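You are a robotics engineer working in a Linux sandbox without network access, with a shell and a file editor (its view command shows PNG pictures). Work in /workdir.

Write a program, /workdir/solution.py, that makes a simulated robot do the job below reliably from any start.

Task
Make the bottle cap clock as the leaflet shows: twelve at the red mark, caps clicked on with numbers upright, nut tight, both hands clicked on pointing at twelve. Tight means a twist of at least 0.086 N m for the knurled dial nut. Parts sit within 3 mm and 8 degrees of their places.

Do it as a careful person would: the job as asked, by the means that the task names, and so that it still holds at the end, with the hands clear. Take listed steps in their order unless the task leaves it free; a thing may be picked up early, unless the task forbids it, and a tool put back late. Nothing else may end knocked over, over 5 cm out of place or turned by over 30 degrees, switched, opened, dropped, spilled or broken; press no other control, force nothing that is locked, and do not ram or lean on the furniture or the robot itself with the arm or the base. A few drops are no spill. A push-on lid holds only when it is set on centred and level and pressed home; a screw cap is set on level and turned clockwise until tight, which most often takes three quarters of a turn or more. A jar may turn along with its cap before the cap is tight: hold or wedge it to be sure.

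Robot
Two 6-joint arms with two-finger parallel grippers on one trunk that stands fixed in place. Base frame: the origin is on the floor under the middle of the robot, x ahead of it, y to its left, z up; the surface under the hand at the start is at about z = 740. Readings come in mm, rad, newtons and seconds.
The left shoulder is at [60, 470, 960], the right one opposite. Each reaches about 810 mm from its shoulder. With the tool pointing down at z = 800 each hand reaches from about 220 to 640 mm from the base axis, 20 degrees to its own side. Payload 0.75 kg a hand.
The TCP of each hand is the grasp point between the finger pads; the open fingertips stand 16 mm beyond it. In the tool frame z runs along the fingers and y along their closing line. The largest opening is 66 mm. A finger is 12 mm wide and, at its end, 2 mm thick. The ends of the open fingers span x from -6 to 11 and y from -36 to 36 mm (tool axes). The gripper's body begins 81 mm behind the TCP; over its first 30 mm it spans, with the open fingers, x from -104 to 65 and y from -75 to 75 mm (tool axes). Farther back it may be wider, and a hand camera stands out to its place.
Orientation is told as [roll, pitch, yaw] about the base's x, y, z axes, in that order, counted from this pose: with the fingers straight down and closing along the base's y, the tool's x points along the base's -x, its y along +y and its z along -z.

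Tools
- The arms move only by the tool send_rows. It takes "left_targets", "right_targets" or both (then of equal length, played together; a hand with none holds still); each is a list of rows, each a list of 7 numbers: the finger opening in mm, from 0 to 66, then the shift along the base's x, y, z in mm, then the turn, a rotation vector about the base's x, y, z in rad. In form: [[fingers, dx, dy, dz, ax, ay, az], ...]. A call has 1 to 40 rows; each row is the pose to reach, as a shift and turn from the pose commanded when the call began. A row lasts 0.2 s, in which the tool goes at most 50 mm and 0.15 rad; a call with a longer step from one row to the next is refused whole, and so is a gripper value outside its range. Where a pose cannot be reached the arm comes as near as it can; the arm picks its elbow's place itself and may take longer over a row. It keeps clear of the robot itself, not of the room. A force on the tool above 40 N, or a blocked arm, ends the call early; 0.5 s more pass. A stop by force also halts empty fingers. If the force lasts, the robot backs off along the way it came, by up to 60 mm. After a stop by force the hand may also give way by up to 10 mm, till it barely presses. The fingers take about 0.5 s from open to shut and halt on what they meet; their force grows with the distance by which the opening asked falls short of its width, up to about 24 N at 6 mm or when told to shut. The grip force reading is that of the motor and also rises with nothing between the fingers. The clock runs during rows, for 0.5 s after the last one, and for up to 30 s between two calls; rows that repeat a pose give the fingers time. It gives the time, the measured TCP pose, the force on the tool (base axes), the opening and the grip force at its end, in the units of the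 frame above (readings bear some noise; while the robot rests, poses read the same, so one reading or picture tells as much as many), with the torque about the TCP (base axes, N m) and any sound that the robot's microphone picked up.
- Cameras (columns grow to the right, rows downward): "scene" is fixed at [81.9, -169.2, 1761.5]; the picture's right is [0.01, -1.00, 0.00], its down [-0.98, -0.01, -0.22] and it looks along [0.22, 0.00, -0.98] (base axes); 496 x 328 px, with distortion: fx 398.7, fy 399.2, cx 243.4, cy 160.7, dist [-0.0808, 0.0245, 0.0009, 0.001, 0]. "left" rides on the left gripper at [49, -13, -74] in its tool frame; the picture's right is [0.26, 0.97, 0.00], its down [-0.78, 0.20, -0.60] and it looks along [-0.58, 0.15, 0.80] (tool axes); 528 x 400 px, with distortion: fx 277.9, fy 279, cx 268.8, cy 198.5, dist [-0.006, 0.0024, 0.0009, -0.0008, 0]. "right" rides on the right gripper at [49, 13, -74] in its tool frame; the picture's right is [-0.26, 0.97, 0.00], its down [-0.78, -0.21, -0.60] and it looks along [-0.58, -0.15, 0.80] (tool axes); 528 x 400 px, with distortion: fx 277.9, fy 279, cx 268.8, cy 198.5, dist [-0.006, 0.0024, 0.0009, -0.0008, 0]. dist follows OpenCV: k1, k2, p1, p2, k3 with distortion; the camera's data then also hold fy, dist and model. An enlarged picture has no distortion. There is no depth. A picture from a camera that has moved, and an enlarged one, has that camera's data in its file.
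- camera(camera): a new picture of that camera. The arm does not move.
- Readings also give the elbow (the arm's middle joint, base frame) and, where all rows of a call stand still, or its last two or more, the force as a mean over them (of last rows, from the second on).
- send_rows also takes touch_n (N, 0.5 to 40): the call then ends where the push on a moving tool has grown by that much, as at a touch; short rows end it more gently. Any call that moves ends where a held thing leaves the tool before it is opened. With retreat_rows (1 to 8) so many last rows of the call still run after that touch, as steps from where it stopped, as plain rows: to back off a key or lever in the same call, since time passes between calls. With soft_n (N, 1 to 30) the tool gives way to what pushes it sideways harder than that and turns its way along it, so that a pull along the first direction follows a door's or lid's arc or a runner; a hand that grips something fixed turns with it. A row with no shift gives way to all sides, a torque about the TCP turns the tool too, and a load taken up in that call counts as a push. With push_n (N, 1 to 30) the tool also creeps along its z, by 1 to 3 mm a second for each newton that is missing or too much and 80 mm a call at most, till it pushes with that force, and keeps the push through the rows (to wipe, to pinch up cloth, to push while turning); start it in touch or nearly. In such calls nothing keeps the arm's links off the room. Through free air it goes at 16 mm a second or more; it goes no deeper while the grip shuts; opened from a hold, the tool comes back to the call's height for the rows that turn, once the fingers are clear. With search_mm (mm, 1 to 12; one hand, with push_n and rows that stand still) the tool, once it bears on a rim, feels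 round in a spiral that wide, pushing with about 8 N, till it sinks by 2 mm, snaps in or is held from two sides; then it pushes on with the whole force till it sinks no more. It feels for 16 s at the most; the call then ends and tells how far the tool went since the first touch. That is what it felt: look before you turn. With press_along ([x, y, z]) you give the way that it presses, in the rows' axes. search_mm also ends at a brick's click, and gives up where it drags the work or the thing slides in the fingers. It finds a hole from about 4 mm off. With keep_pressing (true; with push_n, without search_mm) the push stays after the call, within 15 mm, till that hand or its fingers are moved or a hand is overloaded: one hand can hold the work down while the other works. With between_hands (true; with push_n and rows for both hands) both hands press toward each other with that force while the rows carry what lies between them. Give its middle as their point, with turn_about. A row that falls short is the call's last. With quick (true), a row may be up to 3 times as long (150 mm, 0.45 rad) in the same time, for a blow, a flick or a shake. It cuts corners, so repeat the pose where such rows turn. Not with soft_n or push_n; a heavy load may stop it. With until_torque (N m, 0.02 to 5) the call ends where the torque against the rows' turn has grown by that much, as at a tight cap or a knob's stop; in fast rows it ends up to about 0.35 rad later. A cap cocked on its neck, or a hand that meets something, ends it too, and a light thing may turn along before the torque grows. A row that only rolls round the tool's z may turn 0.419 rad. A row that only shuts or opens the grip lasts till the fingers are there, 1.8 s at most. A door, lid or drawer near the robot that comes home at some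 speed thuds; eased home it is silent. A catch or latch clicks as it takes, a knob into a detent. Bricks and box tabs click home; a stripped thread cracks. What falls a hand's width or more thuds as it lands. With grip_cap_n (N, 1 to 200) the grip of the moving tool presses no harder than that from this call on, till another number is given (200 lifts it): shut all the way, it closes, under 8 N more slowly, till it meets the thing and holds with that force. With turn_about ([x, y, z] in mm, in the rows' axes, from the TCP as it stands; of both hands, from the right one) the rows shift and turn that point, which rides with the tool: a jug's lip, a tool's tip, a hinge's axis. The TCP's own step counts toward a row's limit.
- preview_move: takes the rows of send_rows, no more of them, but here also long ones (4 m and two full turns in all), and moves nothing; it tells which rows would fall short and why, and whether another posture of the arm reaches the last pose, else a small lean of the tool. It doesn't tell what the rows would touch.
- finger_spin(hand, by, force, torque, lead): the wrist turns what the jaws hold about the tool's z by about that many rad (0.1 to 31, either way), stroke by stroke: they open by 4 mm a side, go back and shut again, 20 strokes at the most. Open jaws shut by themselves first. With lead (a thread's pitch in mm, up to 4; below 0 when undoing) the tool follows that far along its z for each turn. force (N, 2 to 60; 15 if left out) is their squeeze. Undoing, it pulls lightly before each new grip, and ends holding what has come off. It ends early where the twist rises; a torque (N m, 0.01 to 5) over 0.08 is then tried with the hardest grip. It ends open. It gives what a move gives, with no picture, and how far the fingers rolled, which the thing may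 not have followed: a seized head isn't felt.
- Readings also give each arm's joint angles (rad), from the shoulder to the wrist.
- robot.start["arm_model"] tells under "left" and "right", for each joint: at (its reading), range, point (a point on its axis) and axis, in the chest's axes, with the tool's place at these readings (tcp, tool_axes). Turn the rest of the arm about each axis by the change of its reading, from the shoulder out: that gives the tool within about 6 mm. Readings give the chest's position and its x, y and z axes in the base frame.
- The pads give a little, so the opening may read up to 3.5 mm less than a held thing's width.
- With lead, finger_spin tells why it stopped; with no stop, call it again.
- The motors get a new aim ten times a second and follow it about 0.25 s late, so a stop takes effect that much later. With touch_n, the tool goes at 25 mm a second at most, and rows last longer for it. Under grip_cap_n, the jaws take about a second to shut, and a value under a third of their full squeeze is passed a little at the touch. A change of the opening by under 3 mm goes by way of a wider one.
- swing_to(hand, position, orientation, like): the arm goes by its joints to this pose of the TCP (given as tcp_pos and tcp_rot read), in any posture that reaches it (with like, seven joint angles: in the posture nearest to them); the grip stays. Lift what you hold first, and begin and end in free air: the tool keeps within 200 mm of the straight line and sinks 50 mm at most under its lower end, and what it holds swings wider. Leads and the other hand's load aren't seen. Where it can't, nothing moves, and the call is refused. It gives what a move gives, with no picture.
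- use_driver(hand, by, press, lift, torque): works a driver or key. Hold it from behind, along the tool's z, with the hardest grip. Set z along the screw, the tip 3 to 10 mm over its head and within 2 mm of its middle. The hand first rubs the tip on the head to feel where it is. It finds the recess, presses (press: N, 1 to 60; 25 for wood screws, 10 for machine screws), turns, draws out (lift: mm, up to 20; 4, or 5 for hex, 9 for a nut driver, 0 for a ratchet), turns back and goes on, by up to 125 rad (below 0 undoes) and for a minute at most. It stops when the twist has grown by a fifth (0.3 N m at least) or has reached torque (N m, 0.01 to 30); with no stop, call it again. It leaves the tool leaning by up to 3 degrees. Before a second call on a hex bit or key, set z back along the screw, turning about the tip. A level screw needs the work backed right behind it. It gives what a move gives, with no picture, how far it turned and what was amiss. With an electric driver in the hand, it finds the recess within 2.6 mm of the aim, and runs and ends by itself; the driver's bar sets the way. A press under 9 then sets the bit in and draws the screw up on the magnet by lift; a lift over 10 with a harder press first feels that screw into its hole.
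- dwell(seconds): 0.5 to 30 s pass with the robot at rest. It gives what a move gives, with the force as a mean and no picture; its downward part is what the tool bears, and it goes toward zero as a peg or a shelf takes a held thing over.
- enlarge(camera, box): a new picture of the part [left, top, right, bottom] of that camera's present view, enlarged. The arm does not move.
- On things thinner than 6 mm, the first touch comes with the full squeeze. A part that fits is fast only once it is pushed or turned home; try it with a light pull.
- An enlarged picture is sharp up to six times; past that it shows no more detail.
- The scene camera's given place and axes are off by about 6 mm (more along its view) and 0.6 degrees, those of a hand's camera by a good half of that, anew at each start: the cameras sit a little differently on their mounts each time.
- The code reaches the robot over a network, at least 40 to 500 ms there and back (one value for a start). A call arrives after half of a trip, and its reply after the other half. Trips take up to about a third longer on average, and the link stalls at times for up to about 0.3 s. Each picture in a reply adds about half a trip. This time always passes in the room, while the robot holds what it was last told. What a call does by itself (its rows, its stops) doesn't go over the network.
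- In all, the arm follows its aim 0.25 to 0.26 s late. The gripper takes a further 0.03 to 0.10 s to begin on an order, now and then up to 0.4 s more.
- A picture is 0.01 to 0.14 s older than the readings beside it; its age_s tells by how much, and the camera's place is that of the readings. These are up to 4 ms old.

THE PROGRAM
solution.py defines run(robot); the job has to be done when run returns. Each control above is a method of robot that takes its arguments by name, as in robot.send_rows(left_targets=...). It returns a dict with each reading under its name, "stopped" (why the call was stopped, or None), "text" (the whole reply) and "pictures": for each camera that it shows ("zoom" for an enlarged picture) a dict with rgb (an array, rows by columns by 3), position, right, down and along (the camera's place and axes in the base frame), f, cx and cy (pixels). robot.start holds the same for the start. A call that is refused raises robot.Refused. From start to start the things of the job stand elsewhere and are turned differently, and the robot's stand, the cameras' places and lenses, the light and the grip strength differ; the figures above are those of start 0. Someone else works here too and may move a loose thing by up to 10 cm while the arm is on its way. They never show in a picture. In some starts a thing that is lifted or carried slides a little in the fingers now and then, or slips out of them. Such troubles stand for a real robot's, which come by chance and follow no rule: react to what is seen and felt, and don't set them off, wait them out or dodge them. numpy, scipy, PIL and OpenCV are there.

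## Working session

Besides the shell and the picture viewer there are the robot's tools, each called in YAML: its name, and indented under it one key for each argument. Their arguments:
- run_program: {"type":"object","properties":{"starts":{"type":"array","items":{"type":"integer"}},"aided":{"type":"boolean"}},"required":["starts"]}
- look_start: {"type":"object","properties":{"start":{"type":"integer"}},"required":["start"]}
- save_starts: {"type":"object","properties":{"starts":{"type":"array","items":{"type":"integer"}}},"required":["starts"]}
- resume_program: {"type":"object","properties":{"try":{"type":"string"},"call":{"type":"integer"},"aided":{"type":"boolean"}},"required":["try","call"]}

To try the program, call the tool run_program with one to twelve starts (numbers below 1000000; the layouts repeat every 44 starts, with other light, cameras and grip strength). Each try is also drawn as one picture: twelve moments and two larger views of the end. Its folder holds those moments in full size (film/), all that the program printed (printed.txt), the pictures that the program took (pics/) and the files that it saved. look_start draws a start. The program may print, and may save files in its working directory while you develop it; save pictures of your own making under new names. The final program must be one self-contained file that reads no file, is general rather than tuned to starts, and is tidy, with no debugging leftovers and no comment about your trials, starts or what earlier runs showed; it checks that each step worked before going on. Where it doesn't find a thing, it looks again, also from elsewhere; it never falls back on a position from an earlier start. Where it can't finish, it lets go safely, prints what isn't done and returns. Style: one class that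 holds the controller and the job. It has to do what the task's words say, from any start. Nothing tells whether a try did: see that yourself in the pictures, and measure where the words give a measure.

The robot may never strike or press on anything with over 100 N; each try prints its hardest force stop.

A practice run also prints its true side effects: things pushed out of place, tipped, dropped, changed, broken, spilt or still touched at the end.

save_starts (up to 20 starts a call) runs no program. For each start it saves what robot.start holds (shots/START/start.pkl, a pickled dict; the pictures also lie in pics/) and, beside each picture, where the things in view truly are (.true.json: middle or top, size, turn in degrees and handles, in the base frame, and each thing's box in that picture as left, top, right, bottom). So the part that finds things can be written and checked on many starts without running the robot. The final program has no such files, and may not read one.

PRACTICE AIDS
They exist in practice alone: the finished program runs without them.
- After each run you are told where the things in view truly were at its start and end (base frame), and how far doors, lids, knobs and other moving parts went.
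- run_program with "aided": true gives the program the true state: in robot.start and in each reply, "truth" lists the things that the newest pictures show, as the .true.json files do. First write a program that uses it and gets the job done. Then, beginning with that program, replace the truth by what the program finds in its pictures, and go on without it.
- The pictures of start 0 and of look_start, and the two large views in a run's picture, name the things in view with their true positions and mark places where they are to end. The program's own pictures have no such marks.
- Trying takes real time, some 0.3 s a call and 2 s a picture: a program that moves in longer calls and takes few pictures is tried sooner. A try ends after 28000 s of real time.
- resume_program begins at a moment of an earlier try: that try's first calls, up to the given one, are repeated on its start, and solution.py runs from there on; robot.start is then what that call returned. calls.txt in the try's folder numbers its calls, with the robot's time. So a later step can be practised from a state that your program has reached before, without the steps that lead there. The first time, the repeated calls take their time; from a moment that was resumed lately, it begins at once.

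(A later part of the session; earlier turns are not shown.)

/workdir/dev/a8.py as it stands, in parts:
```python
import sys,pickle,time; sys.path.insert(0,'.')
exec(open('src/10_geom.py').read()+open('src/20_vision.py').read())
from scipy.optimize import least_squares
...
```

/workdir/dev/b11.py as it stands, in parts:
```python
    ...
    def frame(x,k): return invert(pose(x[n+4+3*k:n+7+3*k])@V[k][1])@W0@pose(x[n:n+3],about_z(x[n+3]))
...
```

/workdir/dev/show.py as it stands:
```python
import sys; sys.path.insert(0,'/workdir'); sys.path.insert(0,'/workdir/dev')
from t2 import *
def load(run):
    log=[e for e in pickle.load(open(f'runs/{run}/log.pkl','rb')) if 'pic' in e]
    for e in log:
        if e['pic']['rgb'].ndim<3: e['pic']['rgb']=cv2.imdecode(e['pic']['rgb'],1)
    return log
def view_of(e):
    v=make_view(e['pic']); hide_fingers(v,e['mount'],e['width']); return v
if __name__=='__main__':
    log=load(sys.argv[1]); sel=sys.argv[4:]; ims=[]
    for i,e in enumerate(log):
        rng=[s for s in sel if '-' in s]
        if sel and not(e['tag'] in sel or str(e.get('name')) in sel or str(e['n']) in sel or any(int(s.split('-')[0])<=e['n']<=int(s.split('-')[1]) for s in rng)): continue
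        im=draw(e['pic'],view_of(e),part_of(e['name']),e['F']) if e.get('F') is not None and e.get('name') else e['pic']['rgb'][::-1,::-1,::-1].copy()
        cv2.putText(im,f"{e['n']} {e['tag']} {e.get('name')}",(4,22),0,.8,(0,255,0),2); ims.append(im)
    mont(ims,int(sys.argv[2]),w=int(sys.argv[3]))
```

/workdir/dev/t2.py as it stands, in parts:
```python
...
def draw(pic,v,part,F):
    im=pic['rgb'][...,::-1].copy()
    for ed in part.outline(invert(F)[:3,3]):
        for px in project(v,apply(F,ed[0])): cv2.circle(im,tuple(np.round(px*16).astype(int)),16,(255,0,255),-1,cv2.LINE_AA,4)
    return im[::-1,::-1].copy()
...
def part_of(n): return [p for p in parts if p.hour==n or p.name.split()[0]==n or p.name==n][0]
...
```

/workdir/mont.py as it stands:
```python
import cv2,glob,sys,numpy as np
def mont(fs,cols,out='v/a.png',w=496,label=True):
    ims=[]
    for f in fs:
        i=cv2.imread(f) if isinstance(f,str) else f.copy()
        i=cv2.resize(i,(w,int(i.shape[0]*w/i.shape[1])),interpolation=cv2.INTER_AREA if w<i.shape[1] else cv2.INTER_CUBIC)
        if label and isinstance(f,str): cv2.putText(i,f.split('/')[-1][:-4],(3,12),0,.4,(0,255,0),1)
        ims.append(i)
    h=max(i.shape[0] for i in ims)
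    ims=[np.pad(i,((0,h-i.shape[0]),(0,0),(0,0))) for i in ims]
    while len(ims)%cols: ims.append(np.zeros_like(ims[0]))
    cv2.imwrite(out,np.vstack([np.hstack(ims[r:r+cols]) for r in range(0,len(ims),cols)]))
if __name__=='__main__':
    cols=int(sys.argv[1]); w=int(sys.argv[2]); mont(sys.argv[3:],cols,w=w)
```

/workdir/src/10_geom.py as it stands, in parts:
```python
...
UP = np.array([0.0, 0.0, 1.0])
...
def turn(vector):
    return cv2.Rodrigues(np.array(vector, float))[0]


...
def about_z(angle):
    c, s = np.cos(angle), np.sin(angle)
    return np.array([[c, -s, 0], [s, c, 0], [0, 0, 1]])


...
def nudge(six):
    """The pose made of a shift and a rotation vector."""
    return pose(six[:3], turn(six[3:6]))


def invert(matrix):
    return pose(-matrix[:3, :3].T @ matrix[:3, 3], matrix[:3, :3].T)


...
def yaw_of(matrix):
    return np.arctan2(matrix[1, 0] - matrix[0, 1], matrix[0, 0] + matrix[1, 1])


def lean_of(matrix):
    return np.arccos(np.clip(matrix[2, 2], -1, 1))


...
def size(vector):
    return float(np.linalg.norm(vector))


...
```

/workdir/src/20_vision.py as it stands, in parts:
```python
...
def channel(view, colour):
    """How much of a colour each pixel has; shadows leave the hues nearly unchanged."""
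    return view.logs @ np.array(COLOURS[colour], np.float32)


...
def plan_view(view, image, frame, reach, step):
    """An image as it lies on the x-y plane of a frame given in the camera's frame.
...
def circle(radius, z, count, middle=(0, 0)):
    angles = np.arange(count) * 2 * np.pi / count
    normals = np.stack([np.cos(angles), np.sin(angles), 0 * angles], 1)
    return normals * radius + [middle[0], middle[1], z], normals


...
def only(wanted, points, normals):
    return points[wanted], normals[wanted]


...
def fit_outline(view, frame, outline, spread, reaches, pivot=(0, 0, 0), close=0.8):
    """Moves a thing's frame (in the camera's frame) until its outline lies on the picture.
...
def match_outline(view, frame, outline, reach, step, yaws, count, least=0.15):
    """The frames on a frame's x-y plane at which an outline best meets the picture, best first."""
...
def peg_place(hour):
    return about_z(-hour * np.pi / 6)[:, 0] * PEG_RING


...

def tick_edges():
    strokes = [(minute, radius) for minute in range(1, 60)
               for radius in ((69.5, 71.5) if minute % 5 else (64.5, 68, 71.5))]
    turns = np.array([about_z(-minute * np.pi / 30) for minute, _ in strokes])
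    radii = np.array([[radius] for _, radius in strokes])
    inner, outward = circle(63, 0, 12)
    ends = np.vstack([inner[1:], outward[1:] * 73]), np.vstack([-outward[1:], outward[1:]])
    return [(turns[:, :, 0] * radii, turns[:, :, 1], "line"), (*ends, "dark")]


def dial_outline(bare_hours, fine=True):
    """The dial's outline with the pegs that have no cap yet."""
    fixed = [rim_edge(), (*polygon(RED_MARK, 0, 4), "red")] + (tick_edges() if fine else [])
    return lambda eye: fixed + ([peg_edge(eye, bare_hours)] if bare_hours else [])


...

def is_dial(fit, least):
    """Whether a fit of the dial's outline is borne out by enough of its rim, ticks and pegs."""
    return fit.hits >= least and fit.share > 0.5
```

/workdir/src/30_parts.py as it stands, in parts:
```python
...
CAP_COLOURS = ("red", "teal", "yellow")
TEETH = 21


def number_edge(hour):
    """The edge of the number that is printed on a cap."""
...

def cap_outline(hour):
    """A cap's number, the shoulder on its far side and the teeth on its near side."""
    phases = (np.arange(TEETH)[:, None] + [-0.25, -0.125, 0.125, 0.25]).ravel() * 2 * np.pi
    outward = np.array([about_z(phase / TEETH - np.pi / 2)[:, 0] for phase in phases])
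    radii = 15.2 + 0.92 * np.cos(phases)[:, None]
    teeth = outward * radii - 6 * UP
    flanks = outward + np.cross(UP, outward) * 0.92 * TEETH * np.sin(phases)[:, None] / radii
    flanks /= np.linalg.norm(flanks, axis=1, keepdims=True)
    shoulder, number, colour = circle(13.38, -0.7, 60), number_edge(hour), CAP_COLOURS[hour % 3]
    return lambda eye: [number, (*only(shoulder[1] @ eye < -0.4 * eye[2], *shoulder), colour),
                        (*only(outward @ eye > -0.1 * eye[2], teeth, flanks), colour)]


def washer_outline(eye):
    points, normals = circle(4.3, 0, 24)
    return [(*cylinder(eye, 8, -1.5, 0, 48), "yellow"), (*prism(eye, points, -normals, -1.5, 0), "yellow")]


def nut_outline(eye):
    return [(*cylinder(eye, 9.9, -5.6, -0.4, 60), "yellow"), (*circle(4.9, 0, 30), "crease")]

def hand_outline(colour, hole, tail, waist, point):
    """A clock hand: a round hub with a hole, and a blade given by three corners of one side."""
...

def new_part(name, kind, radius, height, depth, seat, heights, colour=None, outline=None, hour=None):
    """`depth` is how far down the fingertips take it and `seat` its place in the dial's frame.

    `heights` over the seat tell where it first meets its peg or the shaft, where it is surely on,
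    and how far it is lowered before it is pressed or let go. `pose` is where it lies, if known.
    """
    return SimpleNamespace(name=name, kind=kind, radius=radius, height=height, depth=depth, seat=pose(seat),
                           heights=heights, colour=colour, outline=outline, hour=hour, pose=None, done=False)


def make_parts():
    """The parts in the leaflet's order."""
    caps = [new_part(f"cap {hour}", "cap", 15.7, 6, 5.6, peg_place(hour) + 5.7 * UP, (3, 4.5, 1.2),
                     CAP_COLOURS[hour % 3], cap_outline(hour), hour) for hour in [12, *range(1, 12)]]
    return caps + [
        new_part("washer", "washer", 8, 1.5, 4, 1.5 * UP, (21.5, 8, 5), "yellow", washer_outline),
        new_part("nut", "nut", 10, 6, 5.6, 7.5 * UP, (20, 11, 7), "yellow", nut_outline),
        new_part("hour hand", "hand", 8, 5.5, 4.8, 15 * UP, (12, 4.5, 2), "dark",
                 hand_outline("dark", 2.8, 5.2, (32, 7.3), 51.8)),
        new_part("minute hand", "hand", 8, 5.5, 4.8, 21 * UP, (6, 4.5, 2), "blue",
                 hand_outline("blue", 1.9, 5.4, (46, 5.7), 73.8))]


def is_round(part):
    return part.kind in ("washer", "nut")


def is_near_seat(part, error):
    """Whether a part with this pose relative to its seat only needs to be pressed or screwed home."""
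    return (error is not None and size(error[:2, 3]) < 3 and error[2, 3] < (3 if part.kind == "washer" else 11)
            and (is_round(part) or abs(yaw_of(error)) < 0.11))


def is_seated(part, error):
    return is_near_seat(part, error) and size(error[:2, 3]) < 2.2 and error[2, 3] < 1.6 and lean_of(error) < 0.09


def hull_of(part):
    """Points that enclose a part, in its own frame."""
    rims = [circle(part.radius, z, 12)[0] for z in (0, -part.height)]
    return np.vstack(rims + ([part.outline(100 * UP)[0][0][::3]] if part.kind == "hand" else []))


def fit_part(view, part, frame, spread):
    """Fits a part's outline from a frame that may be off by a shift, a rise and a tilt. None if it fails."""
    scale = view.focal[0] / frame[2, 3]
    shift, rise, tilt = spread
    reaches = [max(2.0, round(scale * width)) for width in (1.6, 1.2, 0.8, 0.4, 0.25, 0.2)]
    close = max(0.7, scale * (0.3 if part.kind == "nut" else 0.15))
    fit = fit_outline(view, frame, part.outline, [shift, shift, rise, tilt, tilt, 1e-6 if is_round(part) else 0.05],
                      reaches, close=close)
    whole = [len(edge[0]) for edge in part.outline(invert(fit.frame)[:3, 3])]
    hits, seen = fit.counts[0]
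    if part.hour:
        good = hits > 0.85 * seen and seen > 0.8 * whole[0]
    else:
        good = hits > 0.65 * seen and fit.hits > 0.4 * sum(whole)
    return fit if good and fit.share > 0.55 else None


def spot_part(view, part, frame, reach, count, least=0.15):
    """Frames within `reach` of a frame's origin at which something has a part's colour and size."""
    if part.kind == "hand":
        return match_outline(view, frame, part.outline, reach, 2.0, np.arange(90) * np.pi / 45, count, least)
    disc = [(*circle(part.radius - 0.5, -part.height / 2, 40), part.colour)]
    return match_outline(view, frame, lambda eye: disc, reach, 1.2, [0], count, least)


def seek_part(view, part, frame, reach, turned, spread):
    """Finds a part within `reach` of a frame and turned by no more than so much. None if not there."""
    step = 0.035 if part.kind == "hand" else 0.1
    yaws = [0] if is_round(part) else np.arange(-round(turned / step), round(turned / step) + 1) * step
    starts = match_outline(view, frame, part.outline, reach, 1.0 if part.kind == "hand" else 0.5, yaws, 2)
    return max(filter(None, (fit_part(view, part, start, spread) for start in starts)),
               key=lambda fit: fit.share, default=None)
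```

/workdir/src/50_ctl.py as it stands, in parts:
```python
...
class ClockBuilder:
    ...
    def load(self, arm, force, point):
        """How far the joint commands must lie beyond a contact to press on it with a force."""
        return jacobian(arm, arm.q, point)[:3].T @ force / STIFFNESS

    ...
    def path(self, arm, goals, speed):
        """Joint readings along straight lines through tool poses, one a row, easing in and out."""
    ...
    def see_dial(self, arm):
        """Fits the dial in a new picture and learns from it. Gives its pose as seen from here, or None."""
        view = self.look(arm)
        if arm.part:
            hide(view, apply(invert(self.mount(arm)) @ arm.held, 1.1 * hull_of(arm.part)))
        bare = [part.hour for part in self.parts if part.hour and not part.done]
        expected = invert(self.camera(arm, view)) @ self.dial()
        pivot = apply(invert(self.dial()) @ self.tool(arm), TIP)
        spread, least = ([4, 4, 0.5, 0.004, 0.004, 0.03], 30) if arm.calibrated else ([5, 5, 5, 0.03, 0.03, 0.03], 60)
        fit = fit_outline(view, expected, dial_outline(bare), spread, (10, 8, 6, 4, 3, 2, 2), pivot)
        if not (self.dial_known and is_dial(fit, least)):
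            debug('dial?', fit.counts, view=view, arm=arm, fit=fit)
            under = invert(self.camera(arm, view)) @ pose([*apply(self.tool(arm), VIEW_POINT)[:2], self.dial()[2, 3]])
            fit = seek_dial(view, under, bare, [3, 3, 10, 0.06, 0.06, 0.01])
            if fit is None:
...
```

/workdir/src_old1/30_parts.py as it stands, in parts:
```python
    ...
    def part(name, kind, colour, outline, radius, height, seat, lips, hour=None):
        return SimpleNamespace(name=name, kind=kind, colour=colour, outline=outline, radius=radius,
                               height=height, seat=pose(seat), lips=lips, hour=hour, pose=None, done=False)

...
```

View /workdir/start0/pics/000_scene.png

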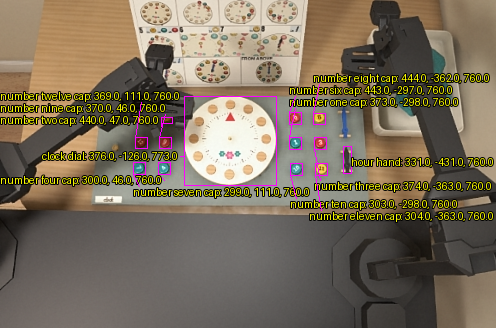

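```bash
cd /workdir && cat dev/t2.py dev/t5.py dev/grips.py; ls runs | tail -30; nproc; free -g; python3 -c "
import json
d=json.load(open('shots/0/pics/000_scene.true.json'))
print(type(d))
for t in (d if isinstance(d,list) else d.get('things',d)): print(t)
" | head -40
```

```text
import sys; sys.path.insert(0,'/workdir')
import pickle,time
from solution import *
from mont import mont
np.set_printoptions(precision=2,suppress=True,linewidth=200)
def draw(pic,v,part,F):
    im=pic['rgb'][...,::-1].copy()
    for ed in part.outline(invert(F)[:3,3]):
        for px in project(v,apply(F,ed[0])): cv2.circle(im,tuple(np.round(px*16).astype(int)),16,(255,0,255),-1,cv2.LINE_AA,4)
    return im[::-1,::-1].copy()
parts=make_parts()
def part_of(n): return [p for p in parts if p.hour==n or p.name.split()[0]==n or p.name==n][0]
if __name__=='__main__':
  for s in range(0,46):
    st=pickle.load(open(f'shots/{s}/start.pkl','rb'))
    for n in('left','right'):
        a=make_arm(n,st['arm_model'][n],np.array(st['chest position'])); q=np.array(st[f'{n}_joint angles'])[TURNING_JOINTS]*a.signs
        e=size(forward(a,q)[0][:3,3]-st[f'{n}_tcp_pos'])
        if e>1: print('fk',s,n,e,a.crook)
  log=pickle.load(open('runs/011_start15/log.pkl','rb')); ims=[]
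  for i,e in enumerate(log):
    if e['tag']=='shaft': continue
    v=make_view(e['pic']); v.hidden=finger_mask(v,e['mount'],e['width']); p=part_of(e['name']); t=time.time()
    L=invert(e['C'])@pose([*e['p'][:2],763]); f=seek_part(v,p,L,35 if p.kind=='hand' else 15); t=time.time()-t
    oth=[o.name for o in parts if o is not p and o.colour==p.colour and seek_part(v,o,L,15)]
    if f: W=e['C']@f.frame; print(i,p.name,W[:3,3],round(np.degrees(yaw_of(W)),1),f.counts,round(t,2),oth); ims.append(draw(e['pic'],v,p,f.frame))
    else: print(i,p.name,'MISS')
  mont(ims[7:14:2]+ims[-11:-3],4,w=480)
import sys; sys.path.insert(0,'/workdir')
import solution as S, numpy as np
class RB: n=0
for run,n in (('014_start2',135),('014_start16',111),('014_start32',134)):
    c=S.restore(RB,run,n); print(run,c.dial()[:3,3])
    for p in c.parts:
        pl=c.plan(p,[c.dial()@p.seat@S.pose(rotation=S.about_z(y)) for y in (np.arange(12)*np.pi/6 if S.is_round(p) else [0])])
        print(p.name,pl and (pl[0].name[0],round(S.lean_of(pl[1]@S.pose(rotation=S.TOOL_DOWN)),2)),end='; ')
    print()
import sys,re,glob
for f in sorted(glob.glob(f'runs/{sys.argv[1]}*/trace.txt')):
    print(f); cur=None
    for l in open(f):
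        w=l.split()
        if ' plan ' in l or ' hand over ' in l:
            if cur: print(cur)
            cur=w[1]+' '+' '.join(w[2:])
        elif cur and 'at grip' in l: cur+=' |g '+w[4][0]+' '+l[l.index('['):].strip()
        elif cur and ' width' in l: cur+=' w'+w[-1]
        elif cur and ' held ' in l and 'heard' not in l and 'thing' not in l and '|h' not in cur: cur+=' |h'+l[l.index('held')+4:].strip()
        elif cur and 'heard' in l: cur+=' '+re.findall("heard: (\w+)",l)[0]
        elif cur and 'SETBACK' in l and '!' not in cur: cur+=' !'+l[l.index('SETBACK')+8:][:28].strip()
        elif cur and 'result' in l: cur+=' |r'+l[l.index('result')+6:].strip()
    print(cur)
008_start16
008_start7
009_start15
009_start16
010_start15
011_start15
012_start0
012_start11
013_start10
013_start16
014_start16
014_start2
014_start32
015_start2
016_start2
017_start2
018_start2
019_start10
019_start11
019_start16
019_start20
019_start32
019_start4
020_start10
020_start15
020_start16
020_start2
020_start4
020_start5
020_start7
2
               total        used        free      shared  buff/cache   available
Mem:               3           0           3           0           0           3
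Swap:              0           0           0
<class 'dict'>
{'name': 'clock dial', 'centre': [376.0, -126.0, 773.0], 'size': [240.0, 240.0, 48.0], 'yaw': -89.0, 'tilt': 0, 'foot_top_z': [749.0, 796.0], 'box': [184, 96, 276, 185]}
{'name': 'brass washer', 'centre': [353.0, 179.0, 758.0], 'size': [16.0, 16.0, 2.0], 'yaw': 91.0, 'tilt': 0, 'foot_top_z': [757.0, 759.0]}
{'name': 'number one cap', 'centre': [373.0, -298.0, 760.0], 'size': [32.0, 32.0, 6.0], 'yaw': -69.0, 'tilt': 0, 'foot_top_z': [757.0, 763.0], 'box': [289, 137, 301, 149]}
{'name': 'number two cap', 'centre': [440.0, 47.0, 760.0], 'size': [32.0, 32.0, 6.0], 'yaw': -124.0, 'tilt': 0, 'foot_top_z': [757.0, 763.0], 'box': [161, 117, 172, 123]}
{'name': 'number three cap', 'centre': [374.0, -363.0, 760.0], 'size': [32.0, 32.0, 6.0], 'yaw': -81.0, 'tilt': 0, 'foot_top_z': [757.0, 763.0], 'box': [314, 137, 326, 149]}
{'name': 'number four cap', 'centre': [300.0, 46.0, 760.0], 'size': [32.0, 32.0, 6.0], 'yaw': -34.0, 'tilt': 0, 'foot_top_z': [757.0, 763.0], 'box': [158, 162, 170, 174]}
{'name': 'number five cap', 'centre': [439.0, 112.0, 760.0], 'size': [32.0, 32.0, 6.0], 'yaw': -104.0, 'tilt': 0, 'foot_top_z': [757.0, 763.0]}
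{'name': 'number six cap', 'centre': [443.0, -297.0, 760.0], 'size': [32.0, 32.0, 6.0], 'yaw': -59.0, 'tilt': 0, 'foot_top_z': [757.0, 763.0], 'box': [289, 112, 301, 124]}
{'name': 'number seven cap', 'centre': [299.0, 111.0, 760.0], 'size': [32.0, 32.0, 6.0], 'yaw': -149.0, 'tilt': 0, 'foot_top_z': [757.0, 763.0], 'box': [133, 162, 145, 174]}
{'name': 'number eight cap', 'centre': [444.0, -362.0, 760.0], 'size': [32.0, 32.0, 6.0], 'yaw': -77.0, 'tilt': 0, 'foot_top_z': [757.0, 763.0], 'box': [313, 113, 325, 124]}
{'name': 'number nine cap', 'centre': [370.0, 46.0, 760.0], 'size': [32.0, 32.0, 6.0], 'yaw': -114.0, 'tilt': 0, 'foot_top_z': [757.0, 763.0], 'box': [159, 137, 171, 148]}
{'name': 'number ten cap', 'centre': [303.0, -298.0, 760.0], 'size': [32.0, 32.0, 6.0], 'yaw': -49.0, 'tilt': 0, 'foot_top_z': [757.0, 763.0], 'box': [290, 163, 302, 175]}
{'name': 'number eleven cap', 'centre': [304.0, -363.0, 760.0], 'size': [32.0, 32.0, 6.0], 'yaw': -97.0, 'tilt': 0, 'foot_top_z': [757.0, 763.0], 'box': [315, 163, 327, 175]}
{'name': 'number twelve cap', 'centre': [369.0, 111.0, 760.0], 'size': [32.0, 32.0, 6.0], 'yaw': -134.0, 'tilt': 0, 'foot_top_z': [757.0, 763.0], 'box': [135, 137, 147, 148]}
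{'name': 'knurled dial nut', 'centre': [423.0, 180.0, 758.0], 'size': [20.0, 19.0, 6.0], 'yaw': 91.0, 'tilt': 0, 'foot_top_z': [755.0, 761.0]}
{'name': 'hour hand', 'centre': [331.0, -431.0, 760.0], 'size': [16.0, 72.0, 6.0], 'yaw': -89.0, 'tilt': 0, 'foot_top_z': [757.0, 762.0], 'box': [343, 146, 351, 173]}
```

```bash
cd /workdir && python3 dev/grips.py 019_start4 | cut -c1-330; ls runs/019_start4 | head -20; ls runs/019_start4/pics | wc -l; ls runs/019_start4/pics | head -5; du -sh runs; df -h . | tail -1
```

```text
runs/019_start4/trace.txt
#91 plan cap 12 left 0.0 -58.97 |g T [ 0.12  0.02 -0.03] w30.5 |h30.5 True [-0.79  0.14  0.82] [ 2.05 -0.07 -0.03] |r[-0.38  0.06  0.34] [ 0.13 -0.99  0.07] False snap |r[-0.12  0.16  1.1 ] [-0.63 -0.8   0.08] True
#142 plan cap 1 right 0.5 -8.6 |g T [ 0.64  0.13 -0.46] w31.1 |h31.1 True [0.12 0.55 1.17] [ 0.28 -1.71 -0.26] |r[-0.06  0.14  1.88] [ 0.25  0.52 -0.49] False snap |r[-0.08 -0.09  0.19] [ 0.3  -0.22 -0.56] True
#194 plan cap 2 left 0.3 -123.92 |g T [ 0.07  0.2  -0.58] w31.1 |h31.1 True [-0.27  0.14  0.91] [ 0.7  -2.48 -0.44] |r[-0.53 -0.26  2.03] [ 1.21 -0.15  0.29] False snap |r[0.   0.52 1.14] [ 1.36 -0.63  0.64] True
#238 plan cap 3 right 0.4 -20.76 |g T [ 0.32  0.57 -0.65] w31.1 |h31.1 True [0.43 0.61 1.14] [ 1.52 -0.82 -0.67] |r[0.13 0.08 1.77] [ 0.36  0.02 -0.96] False snap |r[0.04 0.07 0.37] [ 0.53 -0.21 -1.13] True
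#286 hand over cap 4 left 0.15 0 |g T [ 0.02  0.04 -0.08] w31.1
#307 plan cap 4 right 0.15 24.04 |g F [1.1  1.26 0.89] w31.1 |h31.1 True [0.67 0.58 1.06] [-0.77 -0.24 -0.3 ] |r[ 0.12 -0.03  0.69] [-0.49 -0.57  5.02] False snap |r[ 0.41 -0.32 -1.05] [-0.6  -0.55  5.  ] True
#358 hand over cap 5 left 0.15 0 |g T [ 0.17 -0.51  0.35] w31.1
#383 plan cap 5 right 0.0 23.49 |g T [0.15 0.62 0.5 ] w31.1 |h31.1 True [0.32 0.55 0.83] [ 0.31 -0.76  0.07] |r[0.45 0.21 0.5 ] [ 1.06 -1.23  3.5 ] False snap |r[ 0.33 -0.05 -1.35] [ 0.78 -1.48  1.82] True
#434 plan cap 6 right 0.0 -88.75 |g F [ 0.36  0.42 -1.17] w31.1 |h31.1 True [ 0.01 -1.59  0.55] [ 2.14  0.69 -0.31] |r[ 0.71 -0.13  1.92] [ 0.6  -1.52 -1.62] False snap |r[ 0.81 -0.34 -0.59] [ 0.37 -1.02 -1.7 ] True
#497 plan cap 7 left 0.3 1.18 |g T [ 0.65 -0.24 -0.72] w31.1 |h31.1 True [ 0.12 -0.22  0.13] [-0.52 -1.15 -0.19] |r[0.15 0.07 1.86] [ 0.4  -0.5   0.03] False snap |r[ 0.28 -0.46  0.06] [ 1.61 -0.36  0.14] True
#545 plan cap 8 right 0.0 28.18 |g T [ 0.29 -0.51  0.34] w30.5 |h30.5 True [-0.06 -0.26  0.3 ] [-1.1  -0.23 -0.06] |r[0.18 0.09 1.04] [0.19 0.08 0.16] False snap |r[ 0.28 -0.88 -0.46] [ 1.1  -1.21  0.36] True
#595 plan cap 9 left 0.0 -53.83 |g T [ 0.46  0.15 -0.  ] w31.1 |h31.1 True [-0.28  0.52  0.27] [ 2.12 -0.42  0.28] |r[0.26 0.03 0.04] [ 0.31 -0.66 -0.21] False snap |r[ 0.02 -0.34  0.37] [ 0.74 -1.24  0.02] True
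#643 plan cap 10 right 0.15 26.25 |g T [ 0.1   0.31 -0.25] w30.2 |h30.2 True [0.12 0.36 0.91] [ 2.25  0.34 -0.1 ] |r[-0.33 -0.3   1.48] [ 0.08  0.58 -0.13] False snap |r[ 0.05 -0.1   0.64] [ 0.2  -0.8  -0.07] True
#697 plan cap 11 right 0.3 -21.66 |g T [ 0.63  0.03 -0.52] w30.2 |h30.2 True [0.21 0.55 0.4 ] [ 0.93  0.35 -0.09] |r[-0.01 -0.29  1.54] [0.3  0.25 0.09] False snap |r[-0.02 -0.05  0.52] [ 0.44 -0.89  0.09] True
#740 plan washer left 0.3 -30.0 |g T [ 0.52 -0.3   0.14] w14.0 |h14.0 True [ 0.51 -0.42 -0.06] [0.26 0.   0.  ] |r[ 0.22 -0.37  0.72] [-1.46 -0.24 -0.  ] False
#786 plan nut left 0.3 -45.0 |g T [0.01 0.4  0.32] w18.5 |h18.2 True [0.15 0.42 0.19] [-0.54 -0.82  0.02] |r[-0.35 -0.32  5.06] [ 0.58 -1.33  0.  ] False |g T [ 0.03 -0.01  0.01] |r[ 0.48 -0.14 -0.19] [0.55 1.15 0.  ] False
#996 plan hour hand right 0.15 -15.73 |g T [-0.03  0.22  0.42] w14.0 |h14.0 True [0.56 0.4  0.02] [ 0.5   0.38 -0.06] snap |r[0.09 0.11 0.29] [ 0.15 -0.16 -0.21] True
#1028 plan minute hand right 0.15 18.57 |g T [-0.08 -0.36 -0.2 ] w14.0 |h14.0 True [ 0.39 -0.07 -0.45] [-0.39  0.01  0.13] snap |r[-0.48  0.07  1.1 ] [ 1.28  0.18 -0.23] True
calls.txt
film
film.png
log.pkl
pics
printed.txt
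replies.pkl
solution.py
state_1028.pkl
state_142.pkl
state_194.pkl
state_238.pkl
state_286.pkl
state_358.pkl
state_434.pkl
state_497.pkl
state_545.pkl
state_595.pkl
state_643.pkl
state_697.pkl
452
000_left.json
000_left.png
000_right.json
000_right.png
000_scene.json
3.0G	runs
/dev/vda        252G  4.5G   77G   6% //workdir/dev/grips.py:12: SyntaxWarning: invalid escape sequence '\w'
  elif cur and 'heard' in l: cur+=' '+re.findall("heard: (\w+)",l)[0]
```

```bash
cd /workdir && sed -n '/===== cap 3/,/===== cap 5/p' runs/019_start4/trace.txt | cut -c1-150; cat dev/g1.py
```

```text
359s #238 ===== cap 3
359s #238 bring [409.13 -17.51] [409.13 -17.51] 0.0 0.0
359s #238 plan cap 3 right 0.4 -20.76
370s #242   seen 22 [-3.3   1.87  0.26]
375s #247   seen 0 [-0.65 -0.18  0.04]
384s #254   at grip True [ 0.32  0.57 -0.65]
385s #255   width 31.1
392s #258   dial [-0.23 -0.59 -1.01]
392s #259   held 31.1 True [0.43 0.61 1.14] [ 1.52 -0.82 -0.67]
395s #262   dial [-0.   -0.21 -0.91]
395s #263   held 31.1 True [ 0.01 -0.    0.01] [ 0.16 -0.03  0.04]
398s #265   hover True [ 0.05 -0.01  6.17]
399s #266    down [-0.87  0.14  2.32]
401s #267    down [1.3  2.27 2.6 ]
402s #268    down [1.3  2.25 2.53]
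404s #269    push 5 [0.17 1.53 2.6 ]
405s #270    push 9 [0.29 1.58 2.4 ]
406s #271    push 13 [0.33 1.64 2.28]
409s #275   result [0.13 0.08 1.77] [ 0.36  0.02 -0.96] False
417s #279    down [0.03 0.35 0.54]
418s #280    down [0.03 1.86 0.47]
419s #281    push 8 [-0.47  1.25 -0.  ]
  [282] send_rows ['heard: snap']
420s #282    push 14 [-0.45  1.07 -1.43]
424s #286   result [0.04 0.07 0.37] [ 0.53 -0.21 -1.13] True
424s #286 ===== cap 4
424s #286 bring [410.37 -17.62] [410.37 -17.62] 0.0 0.0
424s #286 hand over cap 4 left 0.15 0
434s #290   seen 22 [-2.55  0.3   0.78]
438s #294   seen 0 [-0.6  -0.02  0.05]
442s #297   at grip True [ 0.02  0.04 -0.08]
443s #298   width 31.1
455s #304    down [0.18 0.01 0.61]
456s #305    down [ 0.32 -0.39  0.49]
459s #307 bring [411.98 -17.19] [411.98 -17.19] 0.0 0.0
459s #307 plan cap 4 right 0.15 24.04
469s #311   seen 22 [ 1.7  -1.32 -1.28]
476s #317   seen 0 [-0.67  0.16  0.35]
490s #329   at grip False [1.1  1.26 0.89]
492s #330   width 31.1
496s #333   dial [-0.71 -0.37 -1.02]
496s #334   held 31.1 True [0.67 0.58 1.06] [-0.77 -0.24 -0.3 ]
496s #335   dial [-0.36 -0.31 -0.94]
496s #336   held 31.1 True [0.   0.02 0.03] [0.05 0.02 0.03]
499s #338   hover True [-0.34 -0.15  6.21]
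501s #339    down [-1.15 -0.75  1.03]
502s #340    push 5 [-0.99 -0.7   0.78]
503s #341    push 9 [-1.16 -0.58  0.46]
504s #342    push 13 [-1.2  -0.64 -0.05]
507s #346   result [ 0.12 -0.03  0.69] [-0.49 -0.57  5.02] False
514s #350    down [-0.67  0.94  0.95]
515s #351    down [-0.83  0.75  1.25]
517s #352    down [0.57 1.18 1.25]
518s #353    push 8 [0.25 1.04 0.93]
  [354] send_rows ['heard: snap']
519s #354    push 14 [ 0.18  1.34 -0.16]
522s #358   result [ 0.41 -0.32 -1.05] [-0.6  -0.55  5.  ] True
522s #358 ===== cap 5
def body(c,rb):
    st=int(os.getcwd().split('start')[-1]) if 'start' in os.getcwd() else int(_time.time())
    rng=np.random.default_rng(st)
    c.persist(c.prepare); snapshot(c)
    flat=st%2
    def trial(cap,depth,lean,off,load,where):
        things=c.obstacles(cap); opts=[]
        for arm in c.arms:
            for h in np.arange(24)*np.pi/12:
                g=tool_pose(-UP*(depth-(4.95-off)*abs(np.sin(lean))),h,lean,np.array([TIP[0]+off*np.clip(lean/0.3,-1,1),0,TOUCH_Z]))
                g0=raised(g,depth-5.6)
                w=max(c.crowding(arm,cap.pose@g0,41,things), c.strain(arm,where@g) if where is not None else 0)
                if w<0.7: opts.append((arm,g))
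        if not opts: return None
        arm,g=opts[rng.integers(len(opts))]
        c.approach(arm,cap,g,41.4)
        gap=apply(c.tool(arm),TIP)-apply(cap.pose@g,TIP); t0=c.tool(arm)
        held=invert(c.tool(arm))@cap.pose
        c.send(arm,[c.aim(arm,arm.q)+c.load(arm,-UP*load,TIP)]*3,0)
        w=arm.width; mv=apply(c.tool(arm),TIP)-apply(t0,TIP)
        say('TRIAL',cap.name,arm.name,'flat' if cap.pose[2,3]>c.dial()[2,3] else 'post',f'd {depth} l {lean} o {off} f {load} gapz {gap[2]:.2f} w {w} dz {mv[2]:.2f}')
        if w<27: raise Setback('bad')
        arm.part,arm.held,arm.taken_from,cap.pose=cap,held,cap.pose,None
        c.rise(arm); ok=c.see_held(arm); ch=invert(held)@arm.held
        say('HELD',ok,arm.width,ch[:3,3],turn_vector(ch[:3,:3])*57.3)
        c.set_down(arm,arm.taken_from if where is None else where)
        return True
    caps=c.parts[:12]
    if not flat:
        for k in range(30):
            cap=caps[k%12]
            if cap.pose is None: continue
            try: trial(cap,rng.choice([5.6,6.6,7.6]),rng.choice([0.3,0.55]),rng.choice([3.5,2.0,4.9]),0,None)
            except Setback as e:
                say('FAIL',e); c.recover()
    else:
        n=0
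        for cap in [caps[k] for k in (1,9,10,4,11,7)]:
            spot=c.dial()[:3,3]+about_z(n*1.05+2)[:,0]*50+6*UP; n+=1
            try:
                if not trial(cap,7,0.3,3.5,0,pose(spot,cap.pose[:3,:3])): continue
                for k in range(7):
                    cap.pose=pose([*cap.pose[:2,3],spot[2]],about_z(yaw_of(cap.pose)))
                    trial(cap,rng.choice([5.0,5.6,6.2]),rng.choice([0.3,0.55]),rng.choice([3.5,4.9]),rng.choice([0,6]),None)
            except Setback as e:
                say('FAIL',e); c.recover()
            if SPY.t>1300: break
    c.withdraw()
```

```bash
cd /workdir && python3 - <<'E'
import sys; sys.path.insert(0,'dev')
from show import *
ims=[]
for run,rng in (('019_start10',range(116,135)),('019_start16',range(250,264))):
    for e in load(run):
        if e['n'] in rng:
            print(run,e['n'],e['tag'],e['name'],e['F'] is not None, e['pic']['rgb'].shape, round(e['pic']['f']), (e['expected'][:3,3] if 'expected' in e else ''))
            if e['tag']=='part':
                im=e['pic']['rgb'][::-1,::-1,::-1].copy(); cv2.putText(im,f"{e['n']}",(4,22),0,.8,(0,255,0),2); ims.append(im)
mont(ims[:12],4,w=480)
E
python3 -c "
import json
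d=json.load(open('/workdir/shots/0/pics/000_scene.true.json'))
print(d.keys())
for t in d['things'][16:]: print(t)
"
```

```text
019_start10 117 survey None False (400, 528, 3) 278 
019_start10 118 part cap 12 False (399, 528, 3) 1659 [448.44 172.62 763.88]
019_start10 120 survey None False (400, 528, 3) 278 
019_start10 121 part cap 12 False (399, 528, 3) 1647 [448.77 172.95 763.88]
019_start10 123 survey None False (400, 528, 3) 278 
019_start10 124 part cap 12 False (399, 528, 3) 1661 [444.77 171.75 763.88]
019_start10 126 survey None False (400, 528, 3) 278 
019_start10 127 part cap 12 False (399, 528, 3) 1316 [450.17 174.15 763.88]
019_start10 129 survey None False (400, 528, 3) 278 
019_start10 131 survey None False (400, 528, 3) 278 
019_start10 132 part cap 12 False (399, 528, 3) 1668 [444.77 177.35 763.88]
019_start10 134 survey None False (400, 528, 3) 278 
019_start16 254 part cap 2 False (399, 528, 3) 861 [438.46 145.42 767.87]
019_start16 259 survey None False (400, 528, 3) 278 
019_start16 260 part cap 2 True (399, 528, 3) 1542 [427.66 145.42 764.48]
dict_keys(['time_s', 'things'])
```

View /workdir/v/a.png

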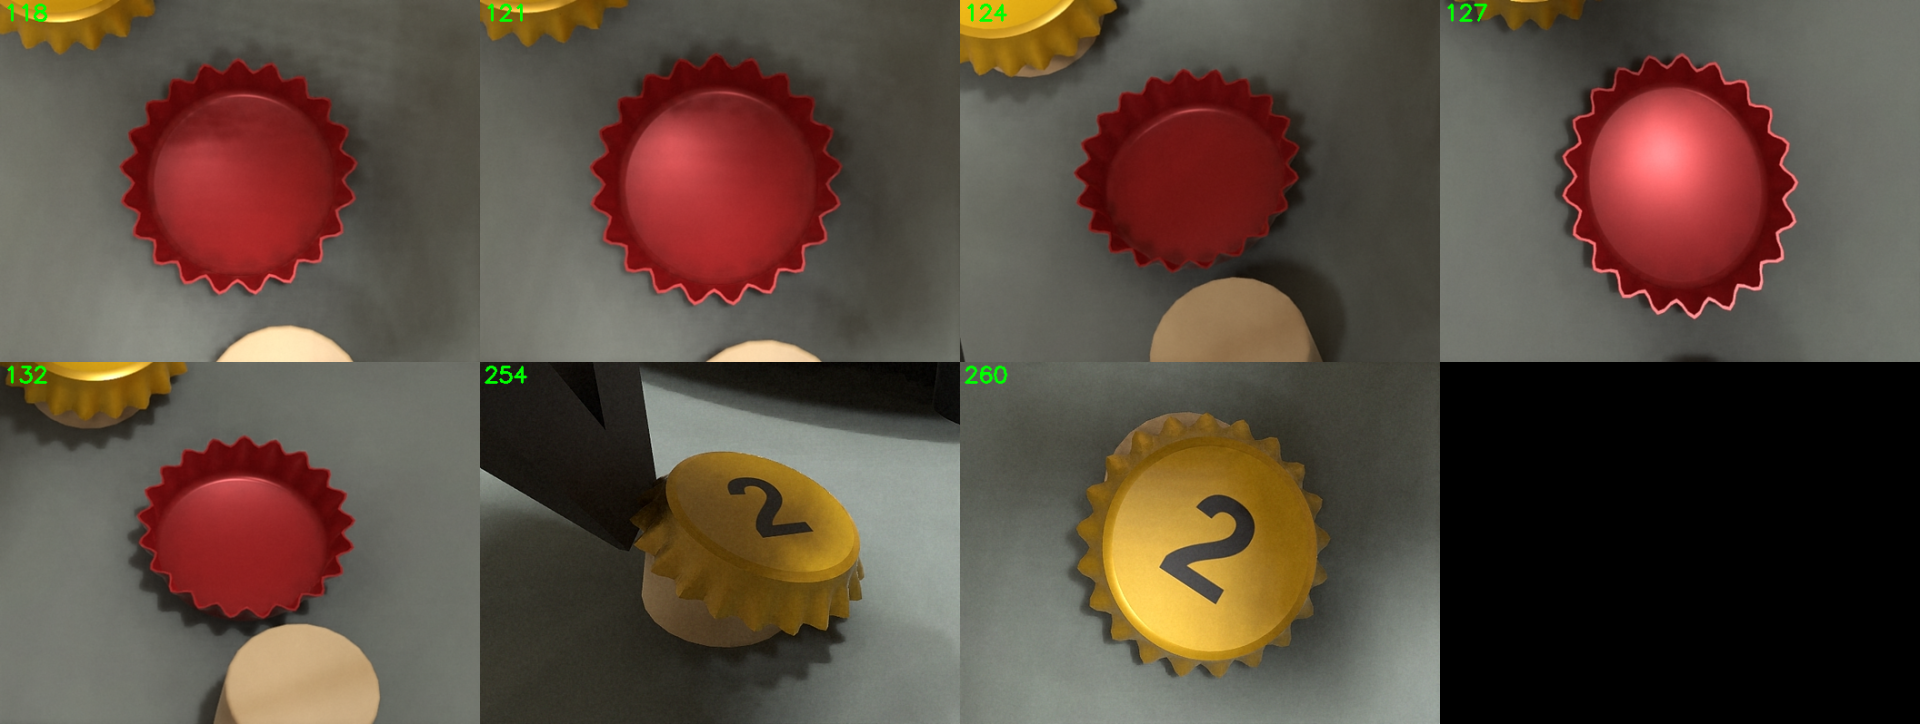

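```bash
cd /workdir && cp -r src src_019 && python3 - <<'E'
import re
p='src/20_vision.py'; s=open(p).read()
a=s.index('def tick_edges():'); b=s.index('def dial_outline')
s=s[:a]+'''def tick_edges():
    """The minute ticks, the longer part of the hour ticks, and the ends of these."""
    def strokes(minutes, radii):
        turns = np.array([about_z(-minute * np.pi / 30) for minute in minutes for _ in radii])
        return turns[:, :, 0] * np.tile(radii, len(minutes))[:, None], turns[:, :, 1], "line"

    inner, outward = circle(63, 0, 12)
    ends = np.vstack([inner[1:], outward[1:] * 73]), np.vstack([-outward[1:], outward[1:]])
    return [strokes(range(1, 60), (69.5, 71.5)), strokes(range(5, 60, 5), (64, 65, 66)), (*ends, "dark")]


'''+s[b:]
a=s.index('def is_dial(')
s=s[:a]+'''def is_dial(fit, least):
    """Whether a fit of the dial's outline is borne out. The minute ticks alone would fit it turned, too."""
    _, (red_hits, red_seen), _, (hour_hits, hour_seen) = fit.counts[:4]
    return (fit.hits >= least and fit.share > 0.5
            and red_hits >= 0.3 * red_seen - 1 and hour_hits >= 0.4 * hour_seen - 1)


'''
open(p,'w').write(s)

p='src/30_parts.py'; s=open(p).read()
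s=s.replace('''TEETH = 21
''','''TEETH = 21
FLIP = pose([0, 0, -6], turn([np.pi, 0, 0]))     # from a cap's top to its open side, and back
TILTS = [nudge(np.r_[0, 0, 0, about_z(k * np.pi / 4)[:, 0] * tilt]) for tilt in (0.2, 0.45) for k in range(8)]
''')
a=s.index('def cap_outline'); b=s.index('def washer_outline')
s=s[:a]+'''def cap_outline(hour):
    """A cap's number, the shoulder on its far side and the teeth on its near side; from below, all its teeth."""
    phases = (np.arange(TEETH)[:, None] + [-0.25, -0.125, 0.125, 0.25]).ravel() * 2 * np.pi
    outward = np.array([about_z(phase / TEETH - np.pi / 2)[:, 0] for phase in phases])
    radii = 15.2 + 0.92 * np.cos(phases)[:, None]
    teeth = outward * radii - 6 * UP
    flanks = outward + np.cross(UP, outward) * 0.92 * TEETH * np.sin(phases)[:, None] / radii
    flanks /= np.linalg.norm(flanks, axis=1, keepdims=True)
    shoulder, number, colour = circle(13.38, -0.7, 60), number_edge(hour), CAP_COLOURS[hour % 3]

    def outline(eye):
        if eye[2] < 0:
            return [(*only(outward @ eye < -0.35 * eye[2], teeth, flanks), colour)]
        return [number, (*only(shoulder[1] @ eye < -0.4 * eye[2], *shoulder), colour),
                (*only(outward @ eye > -0.1 * eye[2], teeth, flanks), colour)]

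    return outline


'''+s[b:]
a=s.index('def new_part'); b=s.index('def hull_of')
s=s[:a]+'''def new_part(name, kind, radius, height, depth, seat, heights, colour=None, outline=None, hour=None):
    """`depth` is how far down the fingertips take it and `seat` its place in the dial's frame.

    `heights` over the seat tell where it first meets its peg or the shaft, where it is surely on,
    and how far it is lowered before it is pressed or let go. `pose` is where it lies, if known,
    `stand` where it waited at first, and `lost_at` where it was when it went missing.
    """
    return SimpleNamespace(name=name, kind=kind, radius=radius, height=height, depth=depth, seat=pose(seat),
                           heights=heights, colour=colour, outline=outline, hour=hour,
                           pose=None, stand=None, lost_at=None, presses=0, clicked=False, done=False)


def make_parts():
    """The parts in the leaflet's order."""
    caps = [new_part(f"cap {hour}", "cap", 15.7, 6, 7.4, peg_place(hour) + 5.7 * UP, (3, 5, 2.8),
                     CAP_COLOURS[hour % 3], cap_outline(hour), hour) for hour in [12, *range(1, 12)]]
    return caps + [
        new_part("washer", "washer", 8, 1.5, 4, 1.5 * UP, (21.5, 8, 5), "yellow", washer_outline),
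        new_part("nut", "nut", 10, 6, 5.6, 7.5 * UP, (20, 11, 7), "yellow", nut_outline),
        new_part("hour hand", "hand", 8, 5.5, 4.8, 15 * UP, (12, 4.5, 2), "dark",
                 hand_outline("dark", 2.8, 5.2, (32, 7.3), 51.8)),
        new_part("minute hand", "hand", 8, 5.5, 4.8, 21 * UP, (6, 4.5, 2), "blue",
                 hand_outline("blue", 1.9, 5.4, (46, 5.7), 73.8))]


def is_round(part):
    return part.kind in ("washer", "nut")


def is_overturned(where):
    return where[2, 2] < 0


def upper_side(where):
    """The frame of the side that is up, in the frame of a part with this pose."""
    return FLIP if is_overturned(where) else np.eye(4)


def is_near_seat(part, error):
    """Whether a part with this pose relative to its seat needs no more than to be pressed or screwed home."""
    slack, askew = (4.5, 0.135) if part.clicked else (3, 0.08)
    return (error is not None and size(error[:2, 3]) < slack and error[2, 3] < (3.5 if part.kind == "washer" else 11)
            and lean_of(error) < 0.2 and (is_round(part) or abs(yaw_of(error)) < askew))


'''+s[b:]
a=s.index('def fit_part'); b=s.index('def spot_part')
s=s[:a]+'''def is_blank(view, frame):
    """Whether nothing is printed on the middle of a cap."""
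    flat = plan_view(view, channel(view, "light"), frame, 6, 0.25)[0]
    return np.percentile(np.abs(flat - cv2.GaussianBlur(flat, (0, 0), 4)), 90) < 0.08


def fit_part(view, part, frame, spread):
    """Fits a part's outline from a frame that may be off by a shift, a rise and a tilt. None if it fails."""
    scale = view.focal[0] / frame[2, 3]
    shift, rise, tilt = spread
    reaches = [max(2.0, round(scale * width)) for width in (1.6, 1.2, 0.8, 0.4, 0.25, 0.2)]
    close = max(0.7, scale * (0.3 if part.kind == "nut" else 0.15))
    fit = fit_outline(view, frame, part.outline, [shift, shift, rise, tilt, tilt, 1e-6 if is_round(part) else 0.05],
                      reaches, close=close)
    eye = invert(fit.frame)[:3, 3]
    whole = [len(edge[0]) for edge in part.outline(eye)]
    hits, seen = fit.counts[0]
    if not part.hour:
        hole_hits, hole_seen = fit.counts[-1]
        good = hits > 0.65 * seen and fit.hits > 0.4 * min(sum(whole), 120) and hole_hits > 0.3 * hole_seen
    elif eye[2] < 0:
        good = hits > 0.65 * seen and seen > 0.35 * whole[0] and is_blank(view, fit.frame)
    else:
        good = hits > 0.85 * seen and seen > 0.8 * whole[0]
    return fit if good and fit.share > 0.55 else None


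'''+s[b:]
a=s.index('def seek_part')
s=s[:a]+'''def best_of(fits):
    return max(filter(None, fits), key=lambda fit: fit.share, default=None)


def seek_part(view, part, frame, reach, turned, spread):
    """Finds a part within `reach` of a frame and turned by no more than so much. None if not there."""
    step = 0.035 if part.kind == "hand" else 0.1
    if is_overturned(invert(frame)[[0, 1, 2]][:, [0, 1, 3]]):
        step, turned = 0.05, np.pi / TEETH
    yaws = [0] if is_round(part) else np.arange(-round(turned / step), round(turned / step) + 1) * step
    starts = match_outline(view, frame, part.outline, reach, 1.0 if part.kind == "hand" else 0.5, yaws, 2)
    return best_of(fit_part(view, part, start, spread) for start in starts)


'''
s=s.replace("if is_overturned(invert(frame)[[0, 1, 2]][:, [0, 1, 3]]):","if invert(frame)[2, 3] < 0:")
open(p,'w').write(s)
E
cat src/10_geom.py src/20_vision.py src/30_parts.py src/40_fingers.py > solution.py
cat > dev/t6.py <<'E'
import sys; sys.path.insert(0,'dev')
from show import *
ims=[]
for run,rng in (('019_start10',range(116,200)),('019_start16',range(250,264))):
    for e in load(run):
        if e['n'] in rng and e['tag']=='part':
            v=view_of(e); p=part_of(e['name']); F=invert(e['C'])@e['expected']; out=[]
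            for nm,ways in (('level',[np.eye(4)]),('tilt',TILTS),('flip',[FLIP]),('fliptilt',[t@FLIP for t in TILTS])):
                t=time.time(); f=best_of(seek_part(v,p,F@w,7,np.pi,(3,5,0.1)) for w in ways); t=time.time()-t
                if f:
                    W=e['C']@f.frame@upper_side(e['C']@f.frame); flat=plan_view(v,channel(v,'light'),f.frame,6,.25)[0]
                    out.append(f'{nm} {W[:3,3]} lean {lean_of(W):.2f} {f.counts} blank {np.percentile(np.abs(flat - cv2.GaussianBlur(flat, (0, 0), 4)), 90):.3f} {t:.1f}s')
                    if nm!='fliptilt': ims.append(draw(e['pic'],v,p,f.frame))
                else: out.append(f'{nm} - {t:.1f}s')
            print(e['n'],' | '.join(out))
mont(ims[:4]+ims[-4:],4,w=480)
E
python3 dev/t6.py
```

```text
118 level - 0.5s | tilt - 6.2s | flip [450.17 173.04 756.34] lean 0.00 [(82, 84)] blank 0.023 0.0s | fliptilt [450.17 173.06 756.33] lean 0.02 [(84, 84)] blank 0.023 0.6s
121 level - 0.3s | tilt - 5.8s | flip [449.96 173.11 756.44] lean 0.00 [(79, 84)] blank 0.025 0.0s | fliptilt [449.99 173.16 756.31] lean 0.03 [(83, 84)] blank 0.025 0.6s
124 level - 0.4s | tilt - 6.7s | flip [450.4  172.3  756.25] lean 0.01 [(58, 58)] blank 0.024 0.0s | fliptilt [450.4  172.29 756.25] lean 0.01 [(59, 59)] blank 0.023 0.7s
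127 level - 0.4s | tilt - 6.2s | flip [449.93 172.75 751.03] lean 0.00 [(84, 84)] blank 0.033 0.1s | fliptilt [449.93 172.76 751.13] lean 0.01 [(84, 84)] blank 0.033 0.8s
132 level - 0.4s | tilt - 6.8s | flip [449.98 172.85 755.39] lean 0.01 [(56, 57)] blank 0.018 0.0s | fliptilt [449.94 172.89 755.48] lean 0.01 [(56, 57)] blank 0.018 0.7s
135 level - 0.3s | tilt - 5.2s | flip [449.96 173.63 756.63] lean 0.01 [(57, 67)] blank 0.031 0.0s | fliptilt [449.88 173.49 756.01] lean 0.02 [(67, 69)] blank 0.031 0.5s
138 level - 0.3s | tilt - 5.0s | flip [450.   173.09 756.54] lean 0.00 [(62, 62)] blank 0.019 0.0s | fliptilt [450.01 173.1  756.5 ] lean 0.00 [(62, 62)] blank 0.020 0.7s
143 level - 0.3s | tilt - 5.4s | flip [450.59 172.05 757.19] lean 0.00 [(54, 54)] blank 0.016 0.0s | fliptilt [450.57 172.03 757.23] lean 0.00 [(53, 53)] blank 0.016 0.5s
148 level - 0.3s | tilt - 5.4s | flip [449.96 172.21 755.2 ] lean 0.01 [(52, 52)] blank 0.019 0.0s | fliptilt [450.   172.19 755.15] lean 0.01 [(51, 52)] blank 0.019 0.6s
151 level - 0.4s | tilt - 6.3s | flip [450.19 171.64 757.02] lean 0.00 [(51, 51)] blank 0.014 0.0s | fliptilt [450.25 171.67 756.96] lean 0.00 [(51, 51)] blank 0.014 0.7s
188 level - 0.4s | tilt - 5.8s | flip [450.2  174.19 756.56] lean 0.02 [(80, 84)] blank 0.025 0.0s | fliptilt [450.16 174.2  756.78] lean 0.02 [(84, 84)] blank 0.024 0.7s
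191 level - 0.4s | tilt - 6.2s | flip [449.87 174.11 756.67] lean 0.02 [(84, 84)] blank 0.026 0.0s | fliptilt [449.86 174.1  756.78] lean 0.03 [(84, 84)] blank 0.026 0.7s
196 level - 0.4s | tilt - 5.7s | flip [448.82 174.76 751.37] lean 0.08 [(76, 84)] blank 0.025 0.0s | fliptilt [448.79 174.75 751.24] lean 0.09 [(77, 84)] blank 0.026 0.7s
254 level [434.01 145.9  768.33] lean 0.21 [(70, 70), (25, 26), (17, 34)] blank 0.275 0.3s | tilt [433.94 145.67 768.19] lean 0.21 [(70, 70), (26, 26), (16, 34)] blank 0.275 5.3s | flip - 0.0s | fliptilt - 0.5s
260 level [425.02 144.94 767.68] lean 0.34 [(70, 70), (0, 0), (55, 56)] blank 0.301 0.3s | tilt [424.98 144.96 767.89] lean 0.33 [(70, 70), (0, 0), (55, 56)] blank 0.300 5.8s | flip - 0.1s | fliptilt - 0.5s
```

```bash
cd /workdir && ls runs/019_start4/pics | sed -n 5,14p; cat runs/019_start4/pics/$(ls runs/019_start4/pics | sed -n 7p); sed -n 1,6p runs/019_start4/calls.txt; sed -n 256,262p runs/019_start4/calls.txt;  ls runs/019_start4/pics | tail -4; grep -c camera runs/019_start4/calls.txt; grep -c enlarge runs/019_start4/calls.txt
```

```text
000_scene.json
000_scene.png
007_right.json
007_right.png
010_right.json
010_right.png
012_right.json
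012_right.png
015_zoom.json
015_zoom.png
{"position": [374.0, -102.1, 926.4], "right": [-0.5443, 0.8388, 0.0107], "down": [0.6525, 0.4152, 0.6339], "along": [0.5273, 0.352, -0.7733], "f": 277.9, "cx": 268.8, "cy": 198.5, "fy": 279.0, "dist": [-0.006, 0.0024, 0.0009, -0.0008, 0], "model": "radial", "age_s": 0.053}1 0.8 s swing_to
2 4.0 s send_rows
3 4.8 s swing_to
4 7.4 s send_rows
5 11.0 s send_rows
6 11.1 s camera
256 387.1 s send_rows
257 391.9 s send_rows
258 392.0 s camera
259 392.3 s enlarge
260 393.6 s send_rows
261 394.8 s send_rows
262 394.8 s camera
944_zoom.json
944_zoom.png
977_zoom.json
977_zoom.png
94
129
```

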